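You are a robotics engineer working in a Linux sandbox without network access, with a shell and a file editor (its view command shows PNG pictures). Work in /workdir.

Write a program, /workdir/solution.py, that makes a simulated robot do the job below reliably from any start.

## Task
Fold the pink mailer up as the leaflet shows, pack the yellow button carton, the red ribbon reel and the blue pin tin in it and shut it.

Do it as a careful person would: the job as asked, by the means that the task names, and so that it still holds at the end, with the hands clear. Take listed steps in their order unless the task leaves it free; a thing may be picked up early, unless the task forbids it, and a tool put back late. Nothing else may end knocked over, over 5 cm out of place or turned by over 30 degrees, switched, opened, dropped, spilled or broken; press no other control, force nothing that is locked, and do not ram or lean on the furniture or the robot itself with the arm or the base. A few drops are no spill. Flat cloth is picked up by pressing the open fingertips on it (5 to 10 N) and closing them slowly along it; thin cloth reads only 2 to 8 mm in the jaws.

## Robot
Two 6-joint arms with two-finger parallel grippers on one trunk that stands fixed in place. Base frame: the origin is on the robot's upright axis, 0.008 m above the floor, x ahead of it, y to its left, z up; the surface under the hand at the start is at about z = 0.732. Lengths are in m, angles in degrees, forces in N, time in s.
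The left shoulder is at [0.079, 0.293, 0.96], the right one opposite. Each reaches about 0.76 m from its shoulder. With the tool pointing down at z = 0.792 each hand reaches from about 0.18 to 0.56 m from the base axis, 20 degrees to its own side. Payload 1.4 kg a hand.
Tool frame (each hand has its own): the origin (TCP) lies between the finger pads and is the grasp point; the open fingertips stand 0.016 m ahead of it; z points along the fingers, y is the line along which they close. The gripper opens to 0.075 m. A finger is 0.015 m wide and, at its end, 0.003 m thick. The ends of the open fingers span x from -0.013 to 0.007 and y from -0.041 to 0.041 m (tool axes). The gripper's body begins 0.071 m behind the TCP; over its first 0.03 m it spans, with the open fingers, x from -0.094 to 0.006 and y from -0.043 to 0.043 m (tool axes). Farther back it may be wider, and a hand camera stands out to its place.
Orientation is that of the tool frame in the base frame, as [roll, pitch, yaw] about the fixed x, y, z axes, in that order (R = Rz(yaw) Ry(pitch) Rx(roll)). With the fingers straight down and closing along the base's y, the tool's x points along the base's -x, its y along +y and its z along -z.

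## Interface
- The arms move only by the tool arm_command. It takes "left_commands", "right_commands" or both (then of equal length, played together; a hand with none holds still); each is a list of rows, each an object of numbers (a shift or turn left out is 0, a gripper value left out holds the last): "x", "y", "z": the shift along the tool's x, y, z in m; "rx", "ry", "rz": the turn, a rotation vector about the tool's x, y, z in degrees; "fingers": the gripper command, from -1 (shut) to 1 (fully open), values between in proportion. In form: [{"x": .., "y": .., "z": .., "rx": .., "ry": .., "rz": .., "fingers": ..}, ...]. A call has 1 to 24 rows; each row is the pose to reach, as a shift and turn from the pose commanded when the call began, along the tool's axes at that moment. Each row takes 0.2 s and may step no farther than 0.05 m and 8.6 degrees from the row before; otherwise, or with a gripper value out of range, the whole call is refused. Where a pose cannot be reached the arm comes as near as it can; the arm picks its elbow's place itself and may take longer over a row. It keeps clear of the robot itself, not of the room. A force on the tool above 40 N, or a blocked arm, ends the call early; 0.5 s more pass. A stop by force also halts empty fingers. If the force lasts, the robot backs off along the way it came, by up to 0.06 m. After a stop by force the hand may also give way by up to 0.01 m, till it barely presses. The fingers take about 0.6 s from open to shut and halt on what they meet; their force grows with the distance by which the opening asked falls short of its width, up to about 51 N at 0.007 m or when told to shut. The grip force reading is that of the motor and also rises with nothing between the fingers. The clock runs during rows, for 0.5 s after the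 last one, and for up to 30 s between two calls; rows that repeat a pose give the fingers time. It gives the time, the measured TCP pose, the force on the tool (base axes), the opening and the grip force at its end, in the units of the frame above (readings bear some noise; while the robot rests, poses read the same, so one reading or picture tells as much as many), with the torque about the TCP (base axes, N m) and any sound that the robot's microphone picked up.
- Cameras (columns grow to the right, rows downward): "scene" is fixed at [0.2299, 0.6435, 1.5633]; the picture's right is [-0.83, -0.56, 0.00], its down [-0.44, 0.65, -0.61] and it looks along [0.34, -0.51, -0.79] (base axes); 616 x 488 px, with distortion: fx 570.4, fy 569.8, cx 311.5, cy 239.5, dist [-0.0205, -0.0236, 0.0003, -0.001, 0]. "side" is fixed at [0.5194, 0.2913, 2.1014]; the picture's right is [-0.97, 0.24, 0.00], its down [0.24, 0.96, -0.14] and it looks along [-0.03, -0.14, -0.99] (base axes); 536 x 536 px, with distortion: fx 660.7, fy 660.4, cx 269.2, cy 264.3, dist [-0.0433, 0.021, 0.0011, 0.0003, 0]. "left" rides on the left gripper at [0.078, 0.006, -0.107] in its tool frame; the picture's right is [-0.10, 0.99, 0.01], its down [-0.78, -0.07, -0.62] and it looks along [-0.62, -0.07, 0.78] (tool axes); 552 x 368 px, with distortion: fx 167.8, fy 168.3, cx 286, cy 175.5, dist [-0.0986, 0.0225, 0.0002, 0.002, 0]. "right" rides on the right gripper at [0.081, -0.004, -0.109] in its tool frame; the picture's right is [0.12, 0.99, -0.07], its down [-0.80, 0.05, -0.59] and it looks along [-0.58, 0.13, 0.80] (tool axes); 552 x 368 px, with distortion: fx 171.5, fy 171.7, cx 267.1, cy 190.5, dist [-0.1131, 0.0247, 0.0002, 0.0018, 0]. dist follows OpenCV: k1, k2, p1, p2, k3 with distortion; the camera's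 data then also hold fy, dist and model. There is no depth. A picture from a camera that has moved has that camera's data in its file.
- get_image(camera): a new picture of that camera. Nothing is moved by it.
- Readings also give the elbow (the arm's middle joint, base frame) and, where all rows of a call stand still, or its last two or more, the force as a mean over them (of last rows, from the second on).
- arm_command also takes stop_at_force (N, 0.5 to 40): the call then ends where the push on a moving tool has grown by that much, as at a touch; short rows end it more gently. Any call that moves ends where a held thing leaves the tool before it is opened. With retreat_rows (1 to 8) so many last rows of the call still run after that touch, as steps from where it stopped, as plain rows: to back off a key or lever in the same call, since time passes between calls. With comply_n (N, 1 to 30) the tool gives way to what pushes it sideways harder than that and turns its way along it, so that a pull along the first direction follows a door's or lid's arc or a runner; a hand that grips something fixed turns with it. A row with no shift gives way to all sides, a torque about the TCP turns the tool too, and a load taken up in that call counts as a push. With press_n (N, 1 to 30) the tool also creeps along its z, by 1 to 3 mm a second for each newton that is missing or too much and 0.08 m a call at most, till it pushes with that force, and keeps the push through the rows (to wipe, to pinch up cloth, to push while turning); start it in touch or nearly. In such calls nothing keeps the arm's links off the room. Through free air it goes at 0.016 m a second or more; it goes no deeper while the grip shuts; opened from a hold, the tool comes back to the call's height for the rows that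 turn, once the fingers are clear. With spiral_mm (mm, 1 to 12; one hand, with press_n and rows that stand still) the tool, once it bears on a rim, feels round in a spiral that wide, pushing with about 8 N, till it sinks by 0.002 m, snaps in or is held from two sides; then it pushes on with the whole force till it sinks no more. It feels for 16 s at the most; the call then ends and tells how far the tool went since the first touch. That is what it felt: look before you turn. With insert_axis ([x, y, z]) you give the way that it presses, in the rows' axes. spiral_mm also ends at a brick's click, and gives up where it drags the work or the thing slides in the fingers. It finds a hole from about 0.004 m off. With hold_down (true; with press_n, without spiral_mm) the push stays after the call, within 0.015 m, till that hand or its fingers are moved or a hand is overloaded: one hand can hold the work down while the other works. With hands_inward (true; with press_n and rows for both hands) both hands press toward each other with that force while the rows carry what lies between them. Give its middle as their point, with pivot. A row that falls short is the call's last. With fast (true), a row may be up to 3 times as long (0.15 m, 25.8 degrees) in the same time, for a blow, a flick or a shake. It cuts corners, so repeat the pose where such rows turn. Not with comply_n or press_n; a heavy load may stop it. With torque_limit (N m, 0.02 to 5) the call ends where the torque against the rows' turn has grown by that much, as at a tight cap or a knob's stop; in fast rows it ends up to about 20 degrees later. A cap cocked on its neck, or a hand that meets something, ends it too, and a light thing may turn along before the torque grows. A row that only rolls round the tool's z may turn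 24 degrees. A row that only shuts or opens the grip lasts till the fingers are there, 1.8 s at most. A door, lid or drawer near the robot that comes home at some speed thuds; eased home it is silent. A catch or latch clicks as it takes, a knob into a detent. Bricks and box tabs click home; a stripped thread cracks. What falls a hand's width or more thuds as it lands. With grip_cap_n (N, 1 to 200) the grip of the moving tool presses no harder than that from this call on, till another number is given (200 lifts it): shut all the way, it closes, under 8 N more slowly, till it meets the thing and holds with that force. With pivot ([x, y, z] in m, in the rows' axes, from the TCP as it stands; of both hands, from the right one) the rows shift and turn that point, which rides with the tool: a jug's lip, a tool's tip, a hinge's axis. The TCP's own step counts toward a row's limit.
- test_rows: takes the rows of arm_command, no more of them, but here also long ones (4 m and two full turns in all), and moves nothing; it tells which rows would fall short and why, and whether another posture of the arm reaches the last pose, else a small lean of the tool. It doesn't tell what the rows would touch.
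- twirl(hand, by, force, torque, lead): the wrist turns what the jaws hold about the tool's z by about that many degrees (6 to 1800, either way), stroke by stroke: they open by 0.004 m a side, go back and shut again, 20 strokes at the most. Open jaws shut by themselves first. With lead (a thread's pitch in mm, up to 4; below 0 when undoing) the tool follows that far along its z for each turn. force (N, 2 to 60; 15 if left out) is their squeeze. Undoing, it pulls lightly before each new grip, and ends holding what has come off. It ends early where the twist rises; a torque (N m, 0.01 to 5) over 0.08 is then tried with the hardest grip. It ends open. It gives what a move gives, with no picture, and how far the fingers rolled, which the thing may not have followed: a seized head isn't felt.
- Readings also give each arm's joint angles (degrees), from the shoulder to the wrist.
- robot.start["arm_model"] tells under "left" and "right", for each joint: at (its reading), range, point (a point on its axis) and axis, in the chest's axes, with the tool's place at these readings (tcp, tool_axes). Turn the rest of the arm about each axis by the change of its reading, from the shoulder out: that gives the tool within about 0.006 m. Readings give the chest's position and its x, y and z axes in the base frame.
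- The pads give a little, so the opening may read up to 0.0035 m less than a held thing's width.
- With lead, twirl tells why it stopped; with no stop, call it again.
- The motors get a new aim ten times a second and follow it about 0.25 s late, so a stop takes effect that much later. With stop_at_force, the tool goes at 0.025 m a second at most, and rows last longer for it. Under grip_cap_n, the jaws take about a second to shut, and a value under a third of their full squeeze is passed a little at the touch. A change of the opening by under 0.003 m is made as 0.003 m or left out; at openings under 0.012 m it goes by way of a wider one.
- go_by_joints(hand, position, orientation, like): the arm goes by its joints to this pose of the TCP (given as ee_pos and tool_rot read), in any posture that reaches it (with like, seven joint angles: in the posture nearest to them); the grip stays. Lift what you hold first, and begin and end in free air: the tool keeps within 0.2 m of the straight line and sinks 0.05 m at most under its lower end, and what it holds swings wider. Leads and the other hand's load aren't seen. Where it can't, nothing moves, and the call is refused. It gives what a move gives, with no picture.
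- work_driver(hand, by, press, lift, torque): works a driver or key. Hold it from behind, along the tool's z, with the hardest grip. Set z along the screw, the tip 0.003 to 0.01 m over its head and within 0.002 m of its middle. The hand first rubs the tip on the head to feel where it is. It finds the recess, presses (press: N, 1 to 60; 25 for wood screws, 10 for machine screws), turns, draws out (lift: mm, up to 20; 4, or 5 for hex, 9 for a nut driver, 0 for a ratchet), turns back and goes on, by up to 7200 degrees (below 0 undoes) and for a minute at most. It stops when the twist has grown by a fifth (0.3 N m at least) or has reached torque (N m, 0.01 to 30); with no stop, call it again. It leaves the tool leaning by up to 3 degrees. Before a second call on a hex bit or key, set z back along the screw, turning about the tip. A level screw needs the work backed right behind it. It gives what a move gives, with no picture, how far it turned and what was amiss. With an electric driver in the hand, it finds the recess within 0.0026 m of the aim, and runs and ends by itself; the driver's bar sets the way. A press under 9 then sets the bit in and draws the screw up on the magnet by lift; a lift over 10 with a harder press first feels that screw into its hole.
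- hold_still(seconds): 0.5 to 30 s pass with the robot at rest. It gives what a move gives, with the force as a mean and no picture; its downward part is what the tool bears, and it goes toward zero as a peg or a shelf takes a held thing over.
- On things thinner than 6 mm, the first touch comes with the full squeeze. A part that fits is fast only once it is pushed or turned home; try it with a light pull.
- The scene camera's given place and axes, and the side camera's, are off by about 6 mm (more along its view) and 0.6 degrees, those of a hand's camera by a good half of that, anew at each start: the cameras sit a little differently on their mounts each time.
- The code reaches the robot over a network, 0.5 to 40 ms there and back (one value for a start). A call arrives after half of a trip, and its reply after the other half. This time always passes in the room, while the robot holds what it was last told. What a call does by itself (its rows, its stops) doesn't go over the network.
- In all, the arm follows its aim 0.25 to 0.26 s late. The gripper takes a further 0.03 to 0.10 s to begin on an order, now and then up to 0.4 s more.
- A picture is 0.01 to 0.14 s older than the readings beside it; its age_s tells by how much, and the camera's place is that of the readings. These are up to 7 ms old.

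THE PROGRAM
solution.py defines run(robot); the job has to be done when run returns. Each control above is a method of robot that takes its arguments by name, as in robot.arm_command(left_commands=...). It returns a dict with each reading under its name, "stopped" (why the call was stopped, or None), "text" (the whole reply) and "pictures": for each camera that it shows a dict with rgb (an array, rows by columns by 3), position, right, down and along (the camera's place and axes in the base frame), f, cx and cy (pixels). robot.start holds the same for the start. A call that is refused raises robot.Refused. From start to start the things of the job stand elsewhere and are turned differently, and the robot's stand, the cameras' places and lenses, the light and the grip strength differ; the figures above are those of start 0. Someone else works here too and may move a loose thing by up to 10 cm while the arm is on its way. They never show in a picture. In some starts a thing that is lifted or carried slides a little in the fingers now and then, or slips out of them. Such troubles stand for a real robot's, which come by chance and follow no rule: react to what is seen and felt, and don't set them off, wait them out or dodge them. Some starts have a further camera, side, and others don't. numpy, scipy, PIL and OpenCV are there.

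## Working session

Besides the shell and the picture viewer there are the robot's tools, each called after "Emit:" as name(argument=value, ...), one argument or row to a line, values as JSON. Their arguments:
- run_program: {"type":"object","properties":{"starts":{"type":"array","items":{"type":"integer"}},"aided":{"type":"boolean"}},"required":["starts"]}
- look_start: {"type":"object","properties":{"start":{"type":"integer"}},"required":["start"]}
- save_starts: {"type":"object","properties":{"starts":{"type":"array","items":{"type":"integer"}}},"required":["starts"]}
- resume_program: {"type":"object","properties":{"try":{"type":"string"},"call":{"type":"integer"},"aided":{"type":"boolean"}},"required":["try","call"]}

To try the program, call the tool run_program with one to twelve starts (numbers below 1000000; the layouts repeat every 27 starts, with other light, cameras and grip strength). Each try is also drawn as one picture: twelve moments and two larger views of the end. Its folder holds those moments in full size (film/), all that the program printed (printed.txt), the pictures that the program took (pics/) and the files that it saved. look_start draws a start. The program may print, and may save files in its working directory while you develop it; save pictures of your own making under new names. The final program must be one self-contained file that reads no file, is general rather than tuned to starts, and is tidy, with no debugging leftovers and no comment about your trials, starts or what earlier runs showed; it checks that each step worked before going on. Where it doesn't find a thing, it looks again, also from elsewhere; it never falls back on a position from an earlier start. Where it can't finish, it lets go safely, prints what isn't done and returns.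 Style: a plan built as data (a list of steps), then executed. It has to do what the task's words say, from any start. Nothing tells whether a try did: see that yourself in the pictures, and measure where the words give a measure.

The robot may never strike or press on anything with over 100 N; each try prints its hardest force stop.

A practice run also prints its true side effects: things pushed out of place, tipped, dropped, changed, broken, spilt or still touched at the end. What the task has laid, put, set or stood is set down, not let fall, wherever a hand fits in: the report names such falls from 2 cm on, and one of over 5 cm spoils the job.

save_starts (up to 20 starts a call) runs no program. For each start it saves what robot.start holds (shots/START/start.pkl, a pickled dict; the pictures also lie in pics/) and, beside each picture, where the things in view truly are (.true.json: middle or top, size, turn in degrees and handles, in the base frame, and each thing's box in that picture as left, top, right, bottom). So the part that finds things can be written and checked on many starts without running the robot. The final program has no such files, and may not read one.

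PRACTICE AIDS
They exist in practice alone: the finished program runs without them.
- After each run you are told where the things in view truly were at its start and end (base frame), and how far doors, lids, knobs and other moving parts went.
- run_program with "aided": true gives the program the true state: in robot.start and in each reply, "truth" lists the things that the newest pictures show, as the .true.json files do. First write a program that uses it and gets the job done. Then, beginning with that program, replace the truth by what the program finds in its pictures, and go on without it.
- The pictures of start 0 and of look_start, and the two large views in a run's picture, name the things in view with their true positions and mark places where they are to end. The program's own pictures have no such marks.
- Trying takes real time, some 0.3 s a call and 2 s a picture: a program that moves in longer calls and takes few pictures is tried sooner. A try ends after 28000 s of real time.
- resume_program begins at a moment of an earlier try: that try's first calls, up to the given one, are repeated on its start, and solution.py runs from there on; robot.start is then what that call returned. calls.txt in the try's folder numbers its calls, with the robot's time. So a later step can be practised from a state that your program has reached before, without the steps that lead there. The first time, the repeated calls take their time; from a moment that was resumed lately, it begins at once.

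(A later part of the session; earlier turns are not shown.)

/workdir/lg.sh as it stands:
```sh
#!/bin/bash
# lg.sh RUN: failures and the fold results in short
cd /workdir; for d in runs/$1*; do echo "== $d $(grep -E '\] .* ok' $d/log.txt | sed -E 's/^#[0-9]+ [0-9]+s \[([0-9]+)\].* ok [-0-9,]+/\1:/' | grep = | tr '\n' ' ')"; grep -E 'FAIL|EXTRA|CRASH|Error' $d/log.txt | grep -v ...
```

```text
truly, at the start (base frame, m): pink mailer middle [0.465, 0.047, 0.743], turned -103.0 degrees; yellow button carton middle [0.434, -0.251, 0.759], turned -24.0 degrees; pink mailer inside top [0.469, 0.046, 0.745], turned -103.0 degrees; red ribbon reel middle [0.598, -0.246, 0.759], turned -14.0 degrees; blue pin tin middle [0.517, -0.233, 0.758], turned 25.0 degrees; pink mailer front wall middle [0.377, 0.067, 0.743], turned to 0.0 degrees (shut 90.0, open 0.0); pink mailer right front ear middle [0.352, -0.047, 0.743], turned to -0.0 degrees (shut 90.0, open 0.0); pink mailer left front ear middle [0.404, 0.18, 0.743], turned to -0.0 degrees (shut 90.0, open 0.0); pink mailer right outer wall middle [0.437, -0.075, 0.743], turned to -0.0 degrees (shut 90.0, open 0.0); pink mailer right wall top middle [0.429, -0.109, 0.743], turned to 0.0 degrees (shut 90.0, open 0.0); pink mailer right inner wall middle [0.422, -0.143, 0.743], turned to 0.0 degrees (shut 90.0, open 0.0); pink mailer left outer wall middle [0.493, 0.168, 0.743], turned to -0.0 degrees (shut 90.0, open 0.0); pink mailer left wall top middle [0.5, 0.202, 0.743], turned to 0.0 degrees (shut 90.0, open 0.0); pink mailer back wall middle [0.553, 0.026, 0.743], turned to -0.0 degrees (shut 90.0, open 0.0); pink mailer right back ear middle [0.526, -0.086, 0.743], turned to 0.0 degrees (shut 90.0, open 0.0); pink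 mailer left inner wall middle [0.508, 0.236, 0.743], turned to 0.0 degrees (shut 90.0, open 0.0)
truly, at the end (base frame, m): pink mailer right wall top middle [0.389, -0.068, 0.806], turned to 92.8 degrees (shut 90.0, open 0.0); pink mailer left wall top middle [0.397, 0.112, 0.806], turned to 90.6 degrees (shut 90.0, open 0.0); pink mailer right outer wall middle [0.389, -0.071, 0.775], turned to 89.6 degrees (shut 90.0, open 0.0); pink mailer right lid wing middle [0.391, -0.06, 0.78], turned to 90.7 degrees (shut 90.0, open 0.0); pink mailer left outer wall middle [0.398, 0.115, 0.775], turned to 89.6 degrees (shut 90.0, open 0.0); pink mailer right inner wall middle [0.389, -0.064, 0.775], turned to 86.6 degrees (shut 90.0, open 0.0); pink mailer left lid wing middle [0.398, 0.104, 0.78], turned to 89.5 degrees (shut 90.0, open 0.0); pink mailer left inner wall middle [0.397, 0.108, 0.775], turned to 88.7 degrees (shut 90.0, open 0.0); notions board middle [0.507, -0.25, 0.746], turned 83.0 degrees; pink mailer lid middle [0.394, 0.022, 0.804], turned to 91.5 degrees (shut 90.0, open 0.0); pink mailer back wall middle [0.452, 0.019, 0.775], turned to 90.8 degrees (shut 90.0, open 0.0); pink mailer tuck flap middle [0.337, 0.025, 0.773], turned to 88.1 degrees (shut 90.0, open 0.0); pink mailer front wall middle [0.334, 0.025, 0.774], turned to 89.4 degrees (shut 90.0, open 0.0); small yellow t-shirt middle [0.508, 0.578, 0.776], its own corners (two of the hem, then the upper outer ends) [[0.476, 0.568, 0.754], [0.502, 0.56, 0.747], [0.564, 0.49, 0.747], [0.485, 0.679, 0.747]], the middle of its top edge [0.553, 0.593, 0.747], 21% lying open; washing tub middle [0.508, 0.579, 0.786], turned -92.0 degrees
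truly, parts that move: pink mailer front wall turns from 90 (shut) to 0 (open) degrees: 0 at the start, 0 to 136.6 on the way, 89.4 at the end; pink mailer right front ear turns from 90 (shut) to 0 (open) degrees: -0 at the start, -4 to 147.5 on the way, 89.5 at the end; pink mailer left front ear turns from 90 (shut) to 0 (open) degrees: -0 at the start, -4 to 147.1 on the way, 89.5 at the end; pink mailer right outer wall turns from 90 (shut) to 0 (open) degrees: -0 at the start, -0 to 90.5 on the way, 89.6 at the end; pink mailer right wall top turns from 90 (shut) to 0 (open) degrees: 0 at the start, 0 to 97.6 on the way, 92.8 at the end; pink mailer right inner wall turns from 90 (shut) to 0 (open) degrees: 0 at the start, 0 to 108.2 on the way, 86.6 at the end; pink mailer left outer wall turns from 90 (shut) to 0 (open) degrees: -0 at the start, -0 to 90.4 on the way, 89.6 at the end; pink mailer left wall top turns from 90 (shut) to 0 (open) degrees: 0 at the start, 0 to 98.1 on the way, 90.6 at the end
lift the front wall off the table: the front crease stands at -0 degrees
lift the front wall off the table: the front crease stands at -0 degrees
lift the front wall off the table: the front crease stands at 0 degrees
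lift the front wall off the table: the front crease stands at 0 degrees
lift the front wall off the table: the front crease stands at 5 degrees

start 14: the program ran to its end; ended at 577 s after 499 calls; force stops 0; side effects: none; picture: runs/109_start14/film.png
truly, at the start (base frame, m): pink mailer middle [0.328, 0.175, 0.739], turned -79.0 degrees; yellow button carton middle [0.494, -0.106, 0.754], turned -124.0 degrees; pink mailer inside top [0.332, 0.176, 0.74], turned -79.0 degrees; red ribbon reel middle [0.328, -0.105, 0.754], turned -72.0 degrees; blue pin tin middle [0.426, -0.086, 0.754], turned 136.0 degrees; pink mailer back wall middle [0.417, 0.193, 0.739], turned to -0.0 degrees (shut 90.0, open 0.0); pink mailer right inner wall middle [0.366, -0.015, 0.739], turned to 0.0 degrees (shut 90.0, open 0.0); notions board middle [0.421, -0.108, 0.742], turned -89.0 degrees; pink mailer front wall middle [0.239, 0.158, 0.739], turned to 0.0 degrees (shut 90.0, open 0.0); pink mailer right wall top middle [0.359, 0.018, 0.739], turned to 0.0 degrees (shut 90.0, open 0.0); pink mailer left outer wall middle [0.304, 0.298, 0.739], turned to -0.0 degrees (shut 90.0, open 0.0); pink mailer left back ear middle [0.393, 0.306, 0.739], turned to 0.0 degrees (shut 90.0, open 0.0); pink mailer right outer wall middle [0.352, 0.053, 0.739], turned to -0.0 degrees (shut 90.0, open 0.0); pink mailer right back ear middle [0.438, 0.078, 0.739], turned to 0.0 degrees (shut 90.0, open 0.0); pink mailer right front ear middle [0.263, 0.044, 0.739], turned to -0.0 degrees (shut 90.0, open 0.0); pink mailer left front ear middle [0.218, 0.272, 0.739], turned to -0.0 degrees (shut 90.0, open 0.0)
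truly, at the end (base frame, m): pink mailer middle [0.367, 0.197, 0.739], turned -79.0 degrees; yellow button carton middle [0.494, -0.106, 0.754], turned -124.0 degrees; pink mailer inside top [0.371, 0.198, 0.74], turned -79.0 degrees; red ribbon reel middle [0.328, -0.105, 0.754], turned -72.0 degrees; blue pin tin middle [0.426, -0.086, 0.754], turned 136.0 degrees; pink mailer left lid wing middle [0.403, 0.312, 0.86], turned to 0.1 degrees (shut 90.0, open 0.0); pink mailer right lid wing middle [0.445, 0.106, 0.86], turned to -1.1 degrees (shut 90.0, open 0.0); pink mailer right wall top middle [0.385, 0.109, 0.802], turned to 91.9 degrees (shut 90.0, open 0.0); pink mailer left inner wall middle [0.329, 0.388, 0.74], turned to 1.1 degrees (shut 90.0, open 0.0); pink mailer right outer wall middle [0.385, 0.106, 0.771], turned to 89.6 degrees (shut 90.0, open 0.0); pink mailer left wall top middle [0.335, 0.354, 0.739], turned to 1.0 degrees (shut 90.0, open 0.0); pink mailer right inner wall middle [0.384, 0.113, 0.771], turned to 87.5 degrees (shut 90.0, open 0.0); pink mailer left front ear middle [0.305, 0.296, 0.769], turned to 42.9 degrees (shut 90.0, open 0.0); pink mailer left back ear middle [0.38, 0.297, 0.769], turned to 79.3 degrees (shut 90.0, open 0.0); pink mailer left outer wall middle [0.342, 0.32, 0.739], turned to -0.0 degrees (shut 90.0, open 0.0); notions board middle [0.421, -0.108, 0.742], turned -89.0 degrees
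truly, parts that move: pink mailer back wall turns from 90 (shut) to 0 (open) degrees: -0 at the start, -0.1 to 144 on the way, 91 at the end; pink mailer right inner wall turns from 90 (shut) to 0 (open) degrees: 0 at the start, 0 to 107.7 on the way, 87.5 at the end; pink mailer front wall turns from 90 (shut) to 0 (open) degrees: 0 at the start, 0 to 138.8 on the way, 89.7 at the end; pink mailer right wall top turns from 90 (shut) to 0 (open) degrees: 0 at the start, 0 to 98.4 on the way, 91.9 at the end; pink mailer left outer wall turns from 90 (shut) to 0 (open) degrees: -0 at the start, -0 to 6 on the way, -0 at the end; pink mailer left back ear turns from 90 (shut) to 0 (open) degrees: 0 at the start, -18 to 146.9 on the way, 79.3 at the end; pink mailer right outer wall turns from 90 (shut) to 0 (open) degrees: -0 at the start, -0 to 90.5 on the way, 89.6 at the end; pink mailer right back ear turns from 90 (shut) to 0 (open) degrees: 0 at the start, -18 to 145.8 on the way, 89.5 at the end
slide the blank within reach: the blank did not slide all the way
lift the front wall off the table: the front crease stands at 6 degrees
roll the right wall over: right hand out of reach, approached as far as the arm can
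roll the right wall over: right hand out of reach, approached as far as the arm can
```

```bash
cd /workdir; ./lg.sh 109 180
```

```text
== runs/109_start13 2: front=20 3: front=83 4: front=90 5: back=30 7: front=78 back=85 Rbear=-6 Lbear=-18 8: back=75 Lbear=86 9: front=72 Lfear=87 10: Rbear=85 11: Rfear=86 back=72 12: front=89 13: Rinner=91 Router=90 Rtop=89 Rfear=90 back=88 Rbear=90 14: Rinner=86 Rtop=93 16: Louter=90 Lbear=90 Ltop=91 Linner=89 17: Ltop=94 19: Linner=86 24: Rwing=92 25: Lwing=92 26: tuck=57 27: lid=92 tuck=88 
#99 112s [1] slide_blank  FAIL the blank did not slide all the way 378,205,5
#131 138s [2] lift_front left FAIL the front crease stands at 3 degrees 382,200,7 front=4
== runs/109_start14 2: front=23 3: front=81 4: front=90 5: back=30 7: back=85 front=78 Lbear=-18 Rbear=-6 8: back=73 Lbear=79 9: back=70 front=71 Lfear=87 10: back=74 Rbear=85 11: back=71 Rfear=86 12: front=90 
#99 111s [1] slide_blank  FAIL the blank did not slide all the way 355,179,20
#131 137s [2] lift_front left FAIL the front crease stands at 6 degrees 365,174,24 front=6
#439 501s [13] roll_side right FAIL ('right hand out of reach, approached as far as the arm can')['roll_side:238', 'go:132', 'play:54'] 382,209,8 back=86 Rinner=100 Rtop=81 Router=
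#440 502s EXTRA {'right hand out of reach, approached as far as the arm can': 'row 1 (row 1: the arm would meet the other arm; short by 0.01 m and 2.0 degrees)'}
#443 509s EXTRA {'stopped in row 2 (right hand)': 'the held thing left the tool; the commanded pose is now the measured one'}
#493 566s EXTRA {'right hand out of reach, approached as far as the arm can': 'row 1 (row 1: the arm would meet the other arm; short by 0.003 m and 2.0 degrees)'}
#493 566s [13] roll_side right FAIL ('right hand out of reach, approached as far as the arm can')['roll_side:238', 'go:132', 'play:54'] 378,198,8 back=91 Rinner=86 Rtop=94
#494 566s EXTRA {'right hand out of reach, approached as far as the arm can': 'row 1 (row 1: the arm would meet the other arm; short by 0.01 m and 2.0 degrees)'}
== runs/109_start15 2: front=21 3: front=84 Rfear=-6 Lfear=-6 4: front=90 5: back=31 7: front=78 back=84 Lbear=-14 lid=3 8: back=74 Lbear=84 9: front=72 Lfear=84 10: Rbear=85 11: Rfear=87 12: front=90 Lfear=5 
#116 124s [2] lift_front left FAIL the front crease stands at -0 degrees 372,193,18
#132 137s [2] lift_front left FAIL the front crease stands at -0 degrees 373,194,18
#148 150s [2] lift_front left FAIL the front crease stands at 1 degrees 375,195,18
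#164 163s [2] lift_front left FAIL the front crease stands at 2 degrees 374,194,18
#312 339s EXTRA {'the left forearm leant on something, up to 6 N': ''}
#505 546s [13] roll_side right FAIL the right outer crease stands at 1 degrees 407,157,11 Rfear=70 back=83
#574 623s [13] roll_side right FAIL the right outer crease stands at 4 degrees 417,120,11 Router=3
== runs/109_start18 2: front=19 3: front=84 Rfear=-6 Lfear=-6 4: front=89 5: back=31 7: front=78 back=85 Rbear=-6 Lbear=-6 8: back=73 Lbear=85 9: front=70 Lfear=87 10: Rbear=85 
#350 403s [11] fold_ear right front FAIL the right front ear crease stands at -7 degrees 385,131,4 front=36 Rfear=-3 back=70
#377 434s [11] fold_ear right front FAIL the right front ear crease stands at -6 degrees 385,131,4
== runs/109_start19 2: front=19 3: front=83 4: front=89 5: back=30 7: front=80 back=83 Lbear=-12 8: back=73 Lbear=84 9: front=72 Lfear=87 10: Rbear=83 11: Rfear=87 12: front=90 13: Rinner=99 Rtop=80 Router=90 Rbear=90 back=88 14: Rinner=87 Rtop=93 16: Lfear=90 Louter=90 Ltop=82 Linner=97 Lbear=90 17: Ltop=94 Linner=86 
#549 640s EXTRA {'the right forearm leant on something, up to 10 N': ''}
#550 642s EXTRA {'right hand out of reach, approached as far as the arm can': "row 4 (row 4: the arm would meet the robot's body; short by 0.01 m and 1.0 degrees)", 'the right fore
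#550 642s [19] pack right FAIL ('right hand out of reach, approached as far as the arm can')['pack:190', 'creep:166', 'play:54'] 304,167,-39
#551 644s EXTRA {'the right forearm leant on something, up to 10 N': ''}
#552 646s EXTRA {'the right forearm leant on something, up to 10 N': ''}
#553 647s EXTRA {'the right forearm leant on something, up to 10 N': ''}
#554 650s EXTRA {'the right forearm leant on something, up to 11 N': ''}
#571 681s [19] pack right FAIL ('the right hand cannot reach that far')['pack:187', 'carry:162', 'go:132'] 267,265,-73
#588 709s [19] pack right FAIL ('the right hand cannot reach that far')['pack:187', 'carry:162', 'go:132'] 268,265,-73
#591 716s EXTRA {'heard': 'thud'}
#605 737s [19] pack right FAIL ('the right hand cannot reach that far')['pack:187', 'carry:162', 'go:132'] 268,264,-73
#608 744s EXTRA {'heard': 'thud'}
#622 765s [19] pack right FAIL ('the right hand cannot reach that far')['pack:187', 'carry:162', 'go:132'] 267,264,-73
#639 793s [19] pack right FAIL ('the right hand cannot reach that far')['pack:187', 'carry:162', 'go:132'] 267,264,-73
#642 799s EXTRA {'heard': 'thud'}
#656 821s [19] pack right FAIL ('the right hand cannot reach that far')['pack:187', 'carry:162', 'go:132'] 267,264,-73
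#673 848s [19] pack right FAIL ('the right hand cannot reach that far')['pack:187', 'carry:162', 'go:132'] 267,264,-73
== runs/109_start2 2: front=19 3: front=83 4: front=88 5: back=30 7: front=79 back=84 Lbear=-17 Rbear=-6 8: back=72 Lbear=86 9: front=73 Lfear=86 10: Rbear=82 11: Rfear=88 back=70 12: front=89 13: back=88 Router=90 Rtop=84 Rbear=90 Rinner=95 14: Rtop=93 Rinner=86 16: Lfear=90 Louter=90 Ltop=87 Linner=92 Lbear=90 17: Ltop=93 
#542 619s EXTRA {'stopped in row 2 (right hand)': 'the force on the tool passed its limit at 82 N (the readings are from after the stop); the commanded pose is now the measured one
#542 619s [19] pack right FAIL ('stopped in row 2 (right hand): the force on the tool passed its limit at 82 N (the readings are from after the stop); the commanded pose is n['pack
#552 634s [19] pack right FAIL ('the mailer is not in sight')['pack:166', 'seek:95', 'take_stock:86'] 382,106,3
#560 642s [19] pack right FAIL ('the mailer is not in sight')['pack:166', 'seek:95', 'take_stock:86'] 382,106,3
#568 650s [19] pack right FAIL ('the mailer is not in sight')['pack:166', 'seek:95', 'take_stock:86'] 382,106,3
#576 658s [19] pack right FAIL ('the mailer is not in sight')['pack:166', 'seek:95', 'take_stock:86'] 382,106,3
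#584 667s [19] pack right FAIL ('the mailer is not in sight')['pack:166', 'seek:95', 'take_stock:86'] 382,106,3
#592 675s [19] pack right FAIL ('the mailer is not in sight')['pack:166', 'seek:95', 'take_stock:86'] 382,106,3
#600 683s [19] pack right FAIL ('the mailer is not in sight')['pack:166', 'seek:95', 'take_stock:86'] 382,106,3
== runs/109_start21 2: front=14 3: front=82 4: front=89 5: back=29 7: front=80 Lbear=-6 back=85 Rbear=-6 8: Lbear=85 back=74 9: Lfear=87 front=72 10: Rbear=86 11: Rfear=88 12: front=90 
#415 480s [13] roll_side right FAIL ('right hand out of reach, approached as far as the arm can')['roll_side:238', 'go:132', 'play:54'] 411,112,-3 Rinner=100 Router=90 back=86 Rtop
#416 480s EXTRA {'right hand out of reach, approached as far as the arm can': 'row 1 (row 1: the arm would meet the other arm; short by 0.007 m and 2.0 degrees)'}
#419 488s EXTRA {'the right forearm leant on something, up to 6 N': ''}
#420 490s EXTRA {'the right forearm leant on something, up to 6 N': ''}
#421 491s EXTRA {'the right forearm leant on something, up to 6 N': ''}
#422 494s EXTRA {'the right forearm leant on something, up to 6 N': ''}
#426 494s [13] roll_side right FAIL ('the mailer is not in sight')['hold:27', 'check:93', 'look:86'] 411,112,-3 Lfear=29
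#427 497s EXTRA {'the right forearm leant on something, up to 6 N': ''}
#428 500s EXTRA {'the right forearm leant on something, up to 6 N': ''}
#429 503s EXTRA {'the right forearm leant on something, up to 6 N': ''}
== runs/109_start23 2: front=16 3: front=82 4: front=88 5: back=30 7: front=79 Lbear=-14 back=84 8: Lbear=85 back=74 9: Lfear=85 front=71 10: Rbear=85 11: Rfear=87 12: front=90 13: back=88 Rfear=90 Router=90 Rinner=99 Rtop=80 Rbear=90 14: Rinner=86 Rtop=93 16: Lfear=90 Louter=90 Ltop=87 Linner=93 Lbear=90 17: Ltop=93 Linner=86 24: Rwing=90 25: Lwing=92 26: tuck=60 27: lid=92 tuck=88 
== runs/109_start26 2: front=19 3: front=80 4: front=89 5: back=31 7: front=78 back=84 8: back=73 Lbear=85 9: front=70 Lfear=86 10: Rbear=86 11: Rfear=86 12: front=89 13: Rfear=90 Router=90 Rtop=84 Rinner=95 back=88 Rbear=90 14: Rtop=93 Rinner=86 16: Lfear=90 Louter=90 Ltop=88 Linner=91 Lbear=90 24: Rwing=91 25: Lwing=90 26: tuck=59 27: lid=92 tuck=88 
#116 129s [2] lift_front left FAIL the front crease stands at -0 degrees 445,71,-4
#132 143s [2] lift_front left FAIL the front crease stands at -0 degrees 445,71,-4
#148 156s [2] lift_front left FAIL the front crease stands at 0 degrees 444,71,-4
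#164 169s [2] lift_front left FAIL the front crease stands at 0 degrees 443,71,-4
#175 180s EXTRA {'stopped in row 5 (left hand)': 'the held thing left the tool; the commanded pose is now the measured one'}
#181 184s [2] lift_front left FAIL the front crease stands at 5 degrees 443,71,-4 front=5
== runs/109_start5 2: front=22 3: front=80 4: front=89 5: back=30 7: front=79 back=84 Lbear=-14 8: back=74 Lbear=85 9: front=72 Lfear=85 10: Rbear=83 11: Rfear=88 12: front=89 13: Router=90 Rtop=83 back=88 Rinner=96 Rbear=90 14: Rtop=93 Rinner=86 16: Lfear=90 Louter=90 Ltop=85 Linner=94 Lbear=90 17: Ltop=93 
#116 129s [2] lift_front left FAIL the front crease stands at 5 degrees 383,173,5 front=5
#558 640s [19] pack right FAIL the yellow button carton had to be moved first 382,63,3 Linner=86
#567 656s [19] pack right FAIL the yellow button carton had to be moved first 382,63,3
#576 672s [19] pack right FAIL the yellow button carton had to be moved first 382,63,3
#585 688s [19] pack right FAIL the yellow button carton had to be moved first 382,62,3
#594 704s [19] pack right FAIL the yellow button carton had to be moved first 382,63,3
#603 719s [19] pack right FAIL the yellow button carton had to be moved first 382,62,3
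#612 735s [19] pack right FAIL the yellow button carton had to be moved first 382,63,3
#621 751s [19] pack right FAIL the yellow button carton had to be moved first 382,62,3
== runs/109_start8 2: front=20 3: front=83 4: front=89 5: back=30 
#99 111s [1] slide_blank  FAIL the blank did not slide all the way 373,216,5
#229 234s [7] fold_back left FAIL ('the mailer is not in sight')['hold:18', 'look:86'] 377,224,3 front=75
#238 244s [7] fold_back left FAIL ('the mailer is not in sight')['hold:21', 'check:93', 'look:86'] 377,224,3
== runs/109_start9 2: front=22 3: front=82 4: front=89 5: back=30 7: front=78 back=83 Lbear=-12 8: back=74 Lbear=85 9: front=70 Lfear=87 10: Rbear=85 11: Rfear=87 12: front=90 13: Rfear=90 Router=90 Rtop=88 Rinner=91 back=88 Rbear=90 14: Rtop=93 Rinner=87 16: Lfear=90 Louter=90 Ltop=93 Linner=87 Lbear=90 24: Rwing=90 25: Lwing=90 26: tuck=59 27: lid=92 tuck=88 
#116 128s [2] lift_front left FAIL the front crease stands at 4 degrees 399,157,3 front=5
22:47
```

```bash
cd /workdir && wc -l src/*.py && cat src/a_geometry.py src/b_arm.py src/c_mailer.py
```

```text
   62 src/a_geometry.py
  142 src/b_arm.py
  113 src/c_mailer.py
  215 src/d_vision.py
  205 src/e_hand.py
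   95 src/f_job.py
  186 src/g_survey.py
  263 src/h_walls.py
  104 src/hooks.py
  197 src/i_packing.py
   98 src/j_lid.py
   89 src/z_plan.py
 1769 total
"""Folds the pink mailer, packs the carton, the reel and the tin in it and shuts it.

Lengths are in millimetres and angles in degrees. Hand poses are written in the mailer's own
frame: u toward the lid, v to the left, w up, from the middle of its base. They are given for
the left hand and mirrored for the right one.
"""
from contextlib import suppress
from dataclasses import dataclass, field, replace
from itertools import product

import cv2
import numpy as np
from numpy import interp
from numpy.linalg import norm
from scipy.spatial.transform import Rotation

X, Y, Z = np.eye(3)
HANDS = ('left', 'right')
OTHER = {'left': 'right', 'right': 'left'}


class Trouble(Exception):
    """A step did not go as it should."""


# ---------------------------------------------------------------- geometry

def unit(v):
    return v / (norm(v, axis=-1, keepdims=True) + 1e-12)


def dot(a, b):
    return (a * b).sum(-1)


def cross(a, b):
    return a[..., [1, 2, 0]] * b[..., [2, 0, 1]] - a[..., [2, 0, 1]] * b[..., [1, 2, 0]]


def rotation(vector):
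    return cv2.Rodrigues(np.radians(np.asarray(vector, float)))[0]


def rot(axis, angle):
    return rotation(axis * angle)


def turn(matrix):
    """The rotation vector of a matrix."""
    sine = (matrix - matrix.T)[[2, 0, 1], [1, 2, 0]] / 2
    return unit(sine) * np.degrees(np.arctan2(norm(sine), (np.trace(matrix) - 1) / 2))


def jacobian(function, x, step=1e-3):
    y = function(x)
    return y, np.stack([(function(x + step * e) - y) / step for e in np.eye(len(x))], -1)


def pose_of(picture):
    """A camera's axes and place as its own data give them."""
    left, _, right = np.linalg.svd(np.stack([picture[k] for k in ('right', 'down', 'along')], 1))
    return left @ right, 1000 * np.array(picture['position'])
from a_geometry import *


# ---------------------------------------------------------------- one arm

JOINTS = [0, 1, 3, 4, 5, 6]                            # the readings of the six joints that move
TIP = 16                                               # from the TCP to the fingertips
STIFFNESS = np.radians([80, 80, 80, 10, 10, 10])       # N m for each degree that a joint lags
FRICTION = np.array([.48, .48, .5, 1.05, 1.05, .78])   # lag of a joint that bears nothing
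BINDING = np.array([0, .135, .13, .22, .1, 0])         # more lag, for each N m that it bears
DROOP = np.array([0, .033, .027, .06, .2, 0])          # sag, for each N m that it bears
MASSES = np.array([1.3, .9, .46, .36, .6])
MIDDLE = np.array([380, 100, 820])

# How an arm differs from its readings: name -> (the likeliest values, their spread).
ERRORS = {
    'zeros': ([0] * 6, [1, 1, 1, 3, 3, 3]),
    'play': ([-.2, -.06, -.05, -.08, -.16, -.05], [.05] * 6),
    'shift': ([0] * 3, [20] * 3),
    'tilt': ([0, -.7, 0], [.5, .5, 1.5]),
    'links': ([0] * 7, [6, 2, 2, 2, 2, 2, 2]),
    'warp': ([0] * 9, [.01] * 9),
    'camera turn': ([0] * 3, [.4] * 3),
    'camera shift': ([0] * 3, [3, 3, 4])}


def tool_pose(reply, side):
    roll, pitch, yaw = reply[f'{side}_tool_rot']
    return 1000 * np.array(reply[f'{side}_ee_pos']), rot(Z, yaw) @ rot(Y, pitch) @ rot(X, roll)


class Arm:
    """Where the fingertips and the hand's camera are for given joint angles, and the reverse."""

    def __init__(self, start, side):
        model = {key: np.array(value) for key, value in start['arm_model'][side].items()}
        chest, centre = np.array(start['chest axes']), np.array(start['chest position'])
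        self.home, self.limits = model['at'][JOINTS], model['range'][JOINTS].T
        self.pivots = 1000 * (model['point'][JOINTS] @ chest + centre)
        self.spindles = unit(model['axis'][JOINTS] @ chest)
        self.skews = cross(np.eye(3), self.spindles[:, None])
        place, self.home_axes = tool_pose(start, side)
        self.home_tip = 1000 * (model['tcp'] @ chest + centre) + TIP * self.home_axes[:, 2]
        axes, eye = pose_of(start['pictures'][side])
        self.mount = self.home_axes.T @ axes, (eye - place) @ self.home_axes - TIP * Z
        self.errors = {name: np.array(likely, float) for name, (likely, _) in ERRORS.items()}

    def chain(self, angles):
        """Fingertips, tool axes, and the joints' pivots and spindles, as the robot reckons them."""
        swing = np.radians(angles - self.home)[:, None, None]
        turns = np.eye(3) + np.sin(swing) * self.skews + (1 - np.cos(swing)) * self.skews @ self.skews
        axes, shift, pivots, spindles = np.eye(3), 0, np.empty((6, 3)), np.empty((6, 3))
        for i in range(6):
            pivots[i], spindles[i] = axes @ self.pivots[i] + shift, axes @ self.spindles[i]
            axes = axes @ turns[i]
            shift = pivots[i] - axes @ self.pivots[i]
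        return axes @ self.home_tip + shift, axes @ self.home_axes, pivots, spindles

    def true(self, angles):
        """The same, with the fingertips and the tool axes where they truly are."""
        errors = self.errors
        tip, axes, pivots, spindles = self.chain(angles + errors['zeros'])
        links = np.vstack([unit(np.diff(pivots, axis=0)), spindles[[1, 4]]])
        tip, tilt = tip - MIDDLE, rotation(errors['tilt'])
        tip = tip + errors['links'] @ links + tip @ errors['warp'].reshape(3, 3)
        return tilt @ tip + MIDDLE + errors['shift'], tilt @ axes, pivots + errors['shift'], spindles

    def camera(self, angles):
        tip, axes, _, _ = self.true(angles)
        return (axes @ rotation(self.errors['camera turn']) @ self.mount[0],
                tip + axes @ (self.mount[1] + self.errors['camera shift']))

    def calibrate(self, sights):
        """Fits the errors to sights of (readings, way of running, camera axes and place, weights)."""
        likely, spread = (np.concatenate(part) for part in zip(*ERRORS.values()))
        ends = np.cumsum([len(values) for values in self.errors.values()])

        def misses(x):
            self.errors = dict(zip(ERRORS, np.split(likely + spread * x, ends)))
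            result = [x]
            for readings, running, axes, eye, weights in sights:
                own_axes, own_eye = self.camera(readings + self.errors['play'] * running)
                result.append(weights @ np.r_[turn(own_axes @ axes.T), own_eye - eye])
            return np.concatenate(result)

        x = (np.concatenate(list(self.errors.values())) - likely) / spread
        trust = 1
        for _ in range(3):
            miss, slope = jacobian(misses, x)
            x = x - np.linalg.solve(slope.T * trust @ slope, slope.T * trust @ miss)
            left = (misses(x)[len(x):].reshape(-1, 6) ** 2).mean(1)
            trust = np.r_[np.ones(len(x)), np.repeat(1 / (1 + left / 6), 6)]
        return np.sqrt(np.median(left))

    def solve(self, tip, axes, angles):
        """Joint angles for a pose, and the miss. At a joint's limit the hand's lean gives way."""
        low, high = self.limits[0] + (6, 6, 25, 6, 6, 6), self.limits[1] - 6
        angles = np.clip(angles, low, high)
        for _ in range(50):
            own_tip, own_axes, pivots, spindles = self.true(angles)
            miss = np.r_[tip - own_tip, 20 * np.radians(turn(axes @ own_axes.T))]
            slope = np.hstack([cross(spindles, own_tip - pivots), 20 * spindles])
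            for _ in range(3):
                damping = (1 + .1 * miss @ miss) * np.eye(6)
                step = np.degrees(np.linalg.solve(slope @ slope.T + damping, slope @ miss))
                stuck = (angles <= low) & (step < 0) | (angles >= high) & (step > 0)
                if not stuck.any():
                    break
                slope[stuck] = 0
            angles = np.clip(angles + step * 25 / max(abs(step).max(), 25), low, high)
            if abs(step).max() < .05:
                break
        return angles, norm(miss)

    def lead(self, angles, running):
        """How far the joints must be sent past their aim to make up for friction and weight."""
        _, axes, pivots, spindles = self.chain(angles)
        centres = np.vstack([(pivots[1:5] + pivots[2:]) / 2, pivots[5] + 40 * axes[:, 2]])
        levers = dot(cross(Z, centres - pivots[:, None]), spindles[:, None])
        borne = np.triu(levers, -1) @ MASSES * 9.81e-3
        return running * (FRICTION + BINDING * abs(borne) - self.errors['play']) - DROOP * borne

    def rods(self, angles, gap):
        """The arm's shape, a rod to a row: start, end, radius. The first two are the camera."""
        tip, axes, pivots, spindles = self.true(angles)
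        hand = [((0, 0, -138), (85, 0, -138), 6), ((88, 0, -135), (88, 0, -133), 22),
                ((-44, 0, -117), (-44, 0, -200), 31), ((-88, -37, -93), (-88, 37, -93), 6)]
        hand += [((x, -28, -104), (x, 28, -104), 20) for x in (-12, -44, -76)]
        hand += [((0, sign * (gap / 2 + 2), -3), (x, sign * (gap / 2 + y), -87), 3)
                 for sign in (-1, 1) for x, y in ((3, 3), (0, 15), (-20, 12), (-40, 9), (-60, 6))]
        wrist, elbow = pivots[4], pivots[2]
        arm = [(wrist - 40 * spindles[4], wrist + 30 * spindles[4], 35),
               (pivots[3], wrist + 20 * spindles[4], 33), (elbow, pivots[3], 35), (pivots[1], elbow, 48)]
        return np.array([(*tip + axes @ a, *tip + axes @ b, radius) for a, b, radius in hand]
                        + [(*a, *b, radius) for a, b, radius in arm])


def clearance(rods, balls):
    """The least distance between rods and balls (rows of centre and radius)."""
    offsets, span = balls[:, None, :3] - rods[:, :3], rods[:, 3:6] - rods[:, :3]
    offsets -= np.clip(dot(offsets, span) / dot(span, span), 0, 1)[..., None] * span
    return (norm(offsets, axis=-1) - rods[:, 6] - balls[:, 3:]).min()
from b_arm import *


# ---------------------------------------------------------------- the mailer

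HALF_CARD = 1.5


def die_cut():
    """name -> (parent, point on the crease, crease axis, outline), all on the flat blank."""
    def both(half):
        return half + [(u, -v) for u, v in reversed(half)]

    panels = {
        'base': (None, 0 * X, Z, both([(-59, 93.3), (59, 93.3)])),
        'front': ('base', -59 * X, Y,
                  both([(-59, 90), (-121.3, 90), (-121.3, 10.5), (-113.8, 7.5), (-110.6, 1)])),
        'back': ('base', 59 * X, -Y, both([(59, 90), (122.2, 90)])),
        'lid': ('back', 122.2 * X, -Y, both([(122.2, 82), (236.8, 82)])),
        'tuck': ('lid', 236.8 * X, -Y,
                 both([(236.8, 77), (273, 76.6), (282.5, 73.3), (289.8, 66.5), (293.2, 57)]))}
    for side, sign in zip(HANDS, (1, -1)):
        for name, parent, outline in (
                ('front ear', 'front', [(-62.5, 90), (-62.5, 139.5), (-66, 143), (-103.6, 143),
                                        (-117.7, 118), (-119.3, 90)]),
                ('back ear', 'back', [(62.5, 90), (62.5, 139.5), (66, 143), (104.5, 143),
                                      (118.5, 118), (120.3, 90)]),
                ('outer', 'base', [(-60.5, 93.3), (-60.5, 156.4), (60.5, 156.4), (60.5, 93.3)]),
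                ('top', f'{side} outer', [(-56, 156.4), (-56, 163), (56, 163), (56, 156.4)]),
                ('inner', f'{side} top', [(-56, 163), (-53.4, 222.7), (53.4, 222.7), (56, 163)]),
                ('wing', 'lid', [(125, 82), (127, 92), (133.5, 103.3), (147, 118), (172.6, 134.6),
                                 (211.6, 134.6), (229.8, 82)])):
            panels[f'{side} {name}'] = (parent, sign * outline[0][1] * Y, sign * X,
                                        [(u, sign * v) for u, v in outline])
    return panels


class Blank:
    """The panels' shapes: which panel lies where, points along their edges and inside them."""

    def __init__(self):
        panels = die_cut()
        self.names = list(panels)
        self.creases = [(self.names.index(parent), point, axis)
                        for parent, point, axis, _ in panels.values() if parent]
        self.carries = np.eye(len(panels), dtype=bool)
        for i, (parent, _, _) in enumerate(self.creases, 1):
            self.carries[:, i] |= self.carries[:, parent]
        self.chart = np.full((1280, 1280), 255, np.uint8)
        edges = []
        for i, (_, _, _, outline) in enumerate(panels.values()):
            cv2.fillPoly(self.chart, [np.int32(np.round(2 * np.array(outline))) + 640], i)
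            corners = np.c_[outline, np.zeros(len(outline))]
            sides = np.roll(corners, -1, 0) - corners
            up = unit(cross(corners, sides).sum(0))
            for corner, side in zip(corners, sides):
                count = int(norm(side) / 4)
                edges += [(i, corner + (k + .5) / count * side, cross(unit(side), up))
                          for k in range(count)]
        panel, point, normal = map(np.array, zip(*edges))
        plain = (abs(point[:, 1]) < 222) | (abs(abs(point[:, 0]) - 31) > 15)
        self.panel, self.point, self.normal = panel[plain], point[plain], normal[plain]
        self.cut = self.panel_at(self.point + 1.5 * self.normal) == 255
        grid = np.array(list(product(range(-110, 290, 20), range(-210, 220, 20), [0.])))
        self.inside = grid[self.panel_at(grid) < 255]

    def panel_at(self, points):
        cells = np.clip(2 * points[..., :2] + 640.5, 0, 1279).astype(int)
        return self.chart[cells[..., 1], cells[..., 0]]


BLANK = Blank()


@dataclass
class Mailer:
    """Where the mailer is, and how far each crease is folded."""
    origin: np.ndarray
    yaw: float
    folds: dict = field(default_factory=lambda: dict.fromkeys(BLANK.names[1:], 0.))

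    def folded(self, folds):
        return replace(self, folds={**self.folds, **folds})

    def frames(self):
        """For each panel, the turn and the shift that take it from the flat blank to the room."""
        turns, shifts = [rot(Z, self.yaw)], [self.origin]
        for (parent, point, axis), angle in zip(BLANK.creases, self.folds.values()):
            turns.append(turns[parent] @ rot(axis, angle))
            shifts.append(shifts[parent] + (turns[parent] - turns[-1]) @ point)
        return np.array(turns), np.array(shifts)

    def place(self, panels, points):
        turns, shifts = self.frames()
        return dot(turns[panels], points[:, None]) + shifts[panels]

    def holds(self, point):
        return (abs((point - self.origin) @ rot(Z, self.yaw)) < (59, 90, 63)).all()

    def balls(self):
        points = np.vstack([BLANK.inside, (BLANK.point - 2 * BLANK.normal)[BLANK.cut][::3]])
        panels = np.r_[BLANK.panel_at(BLANK.inside), BLANK.panel[BLANK.cut][::3]]
        return np.c_[self.place(panels, points), np.full(len(points), 2)]

    def first_hit(self, eye, points, limit=np.inf):
        """The panel seen from the eye toward each point (limit 1: before it); -1 where there is none."""
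        turns, shifts = self.frames()
        start = (eye - shifts)[:, None] @ turns
        rays = (points - eye) @ turns
        reach = (HALF_CARD * np.sign(start[..., 2]) - start[..., 2]) / (rays[..., 2] + 1e-9)
        hit = BLANK.panel_at(start + reach[..., None] * rays) == np.arange(len(turns))[:, None]
        hit &= (reach > 0) & (reach < limit)
        return np.where(hit.any(0), np.where(hit, reach, np.inf).argmin(0), -1)
```

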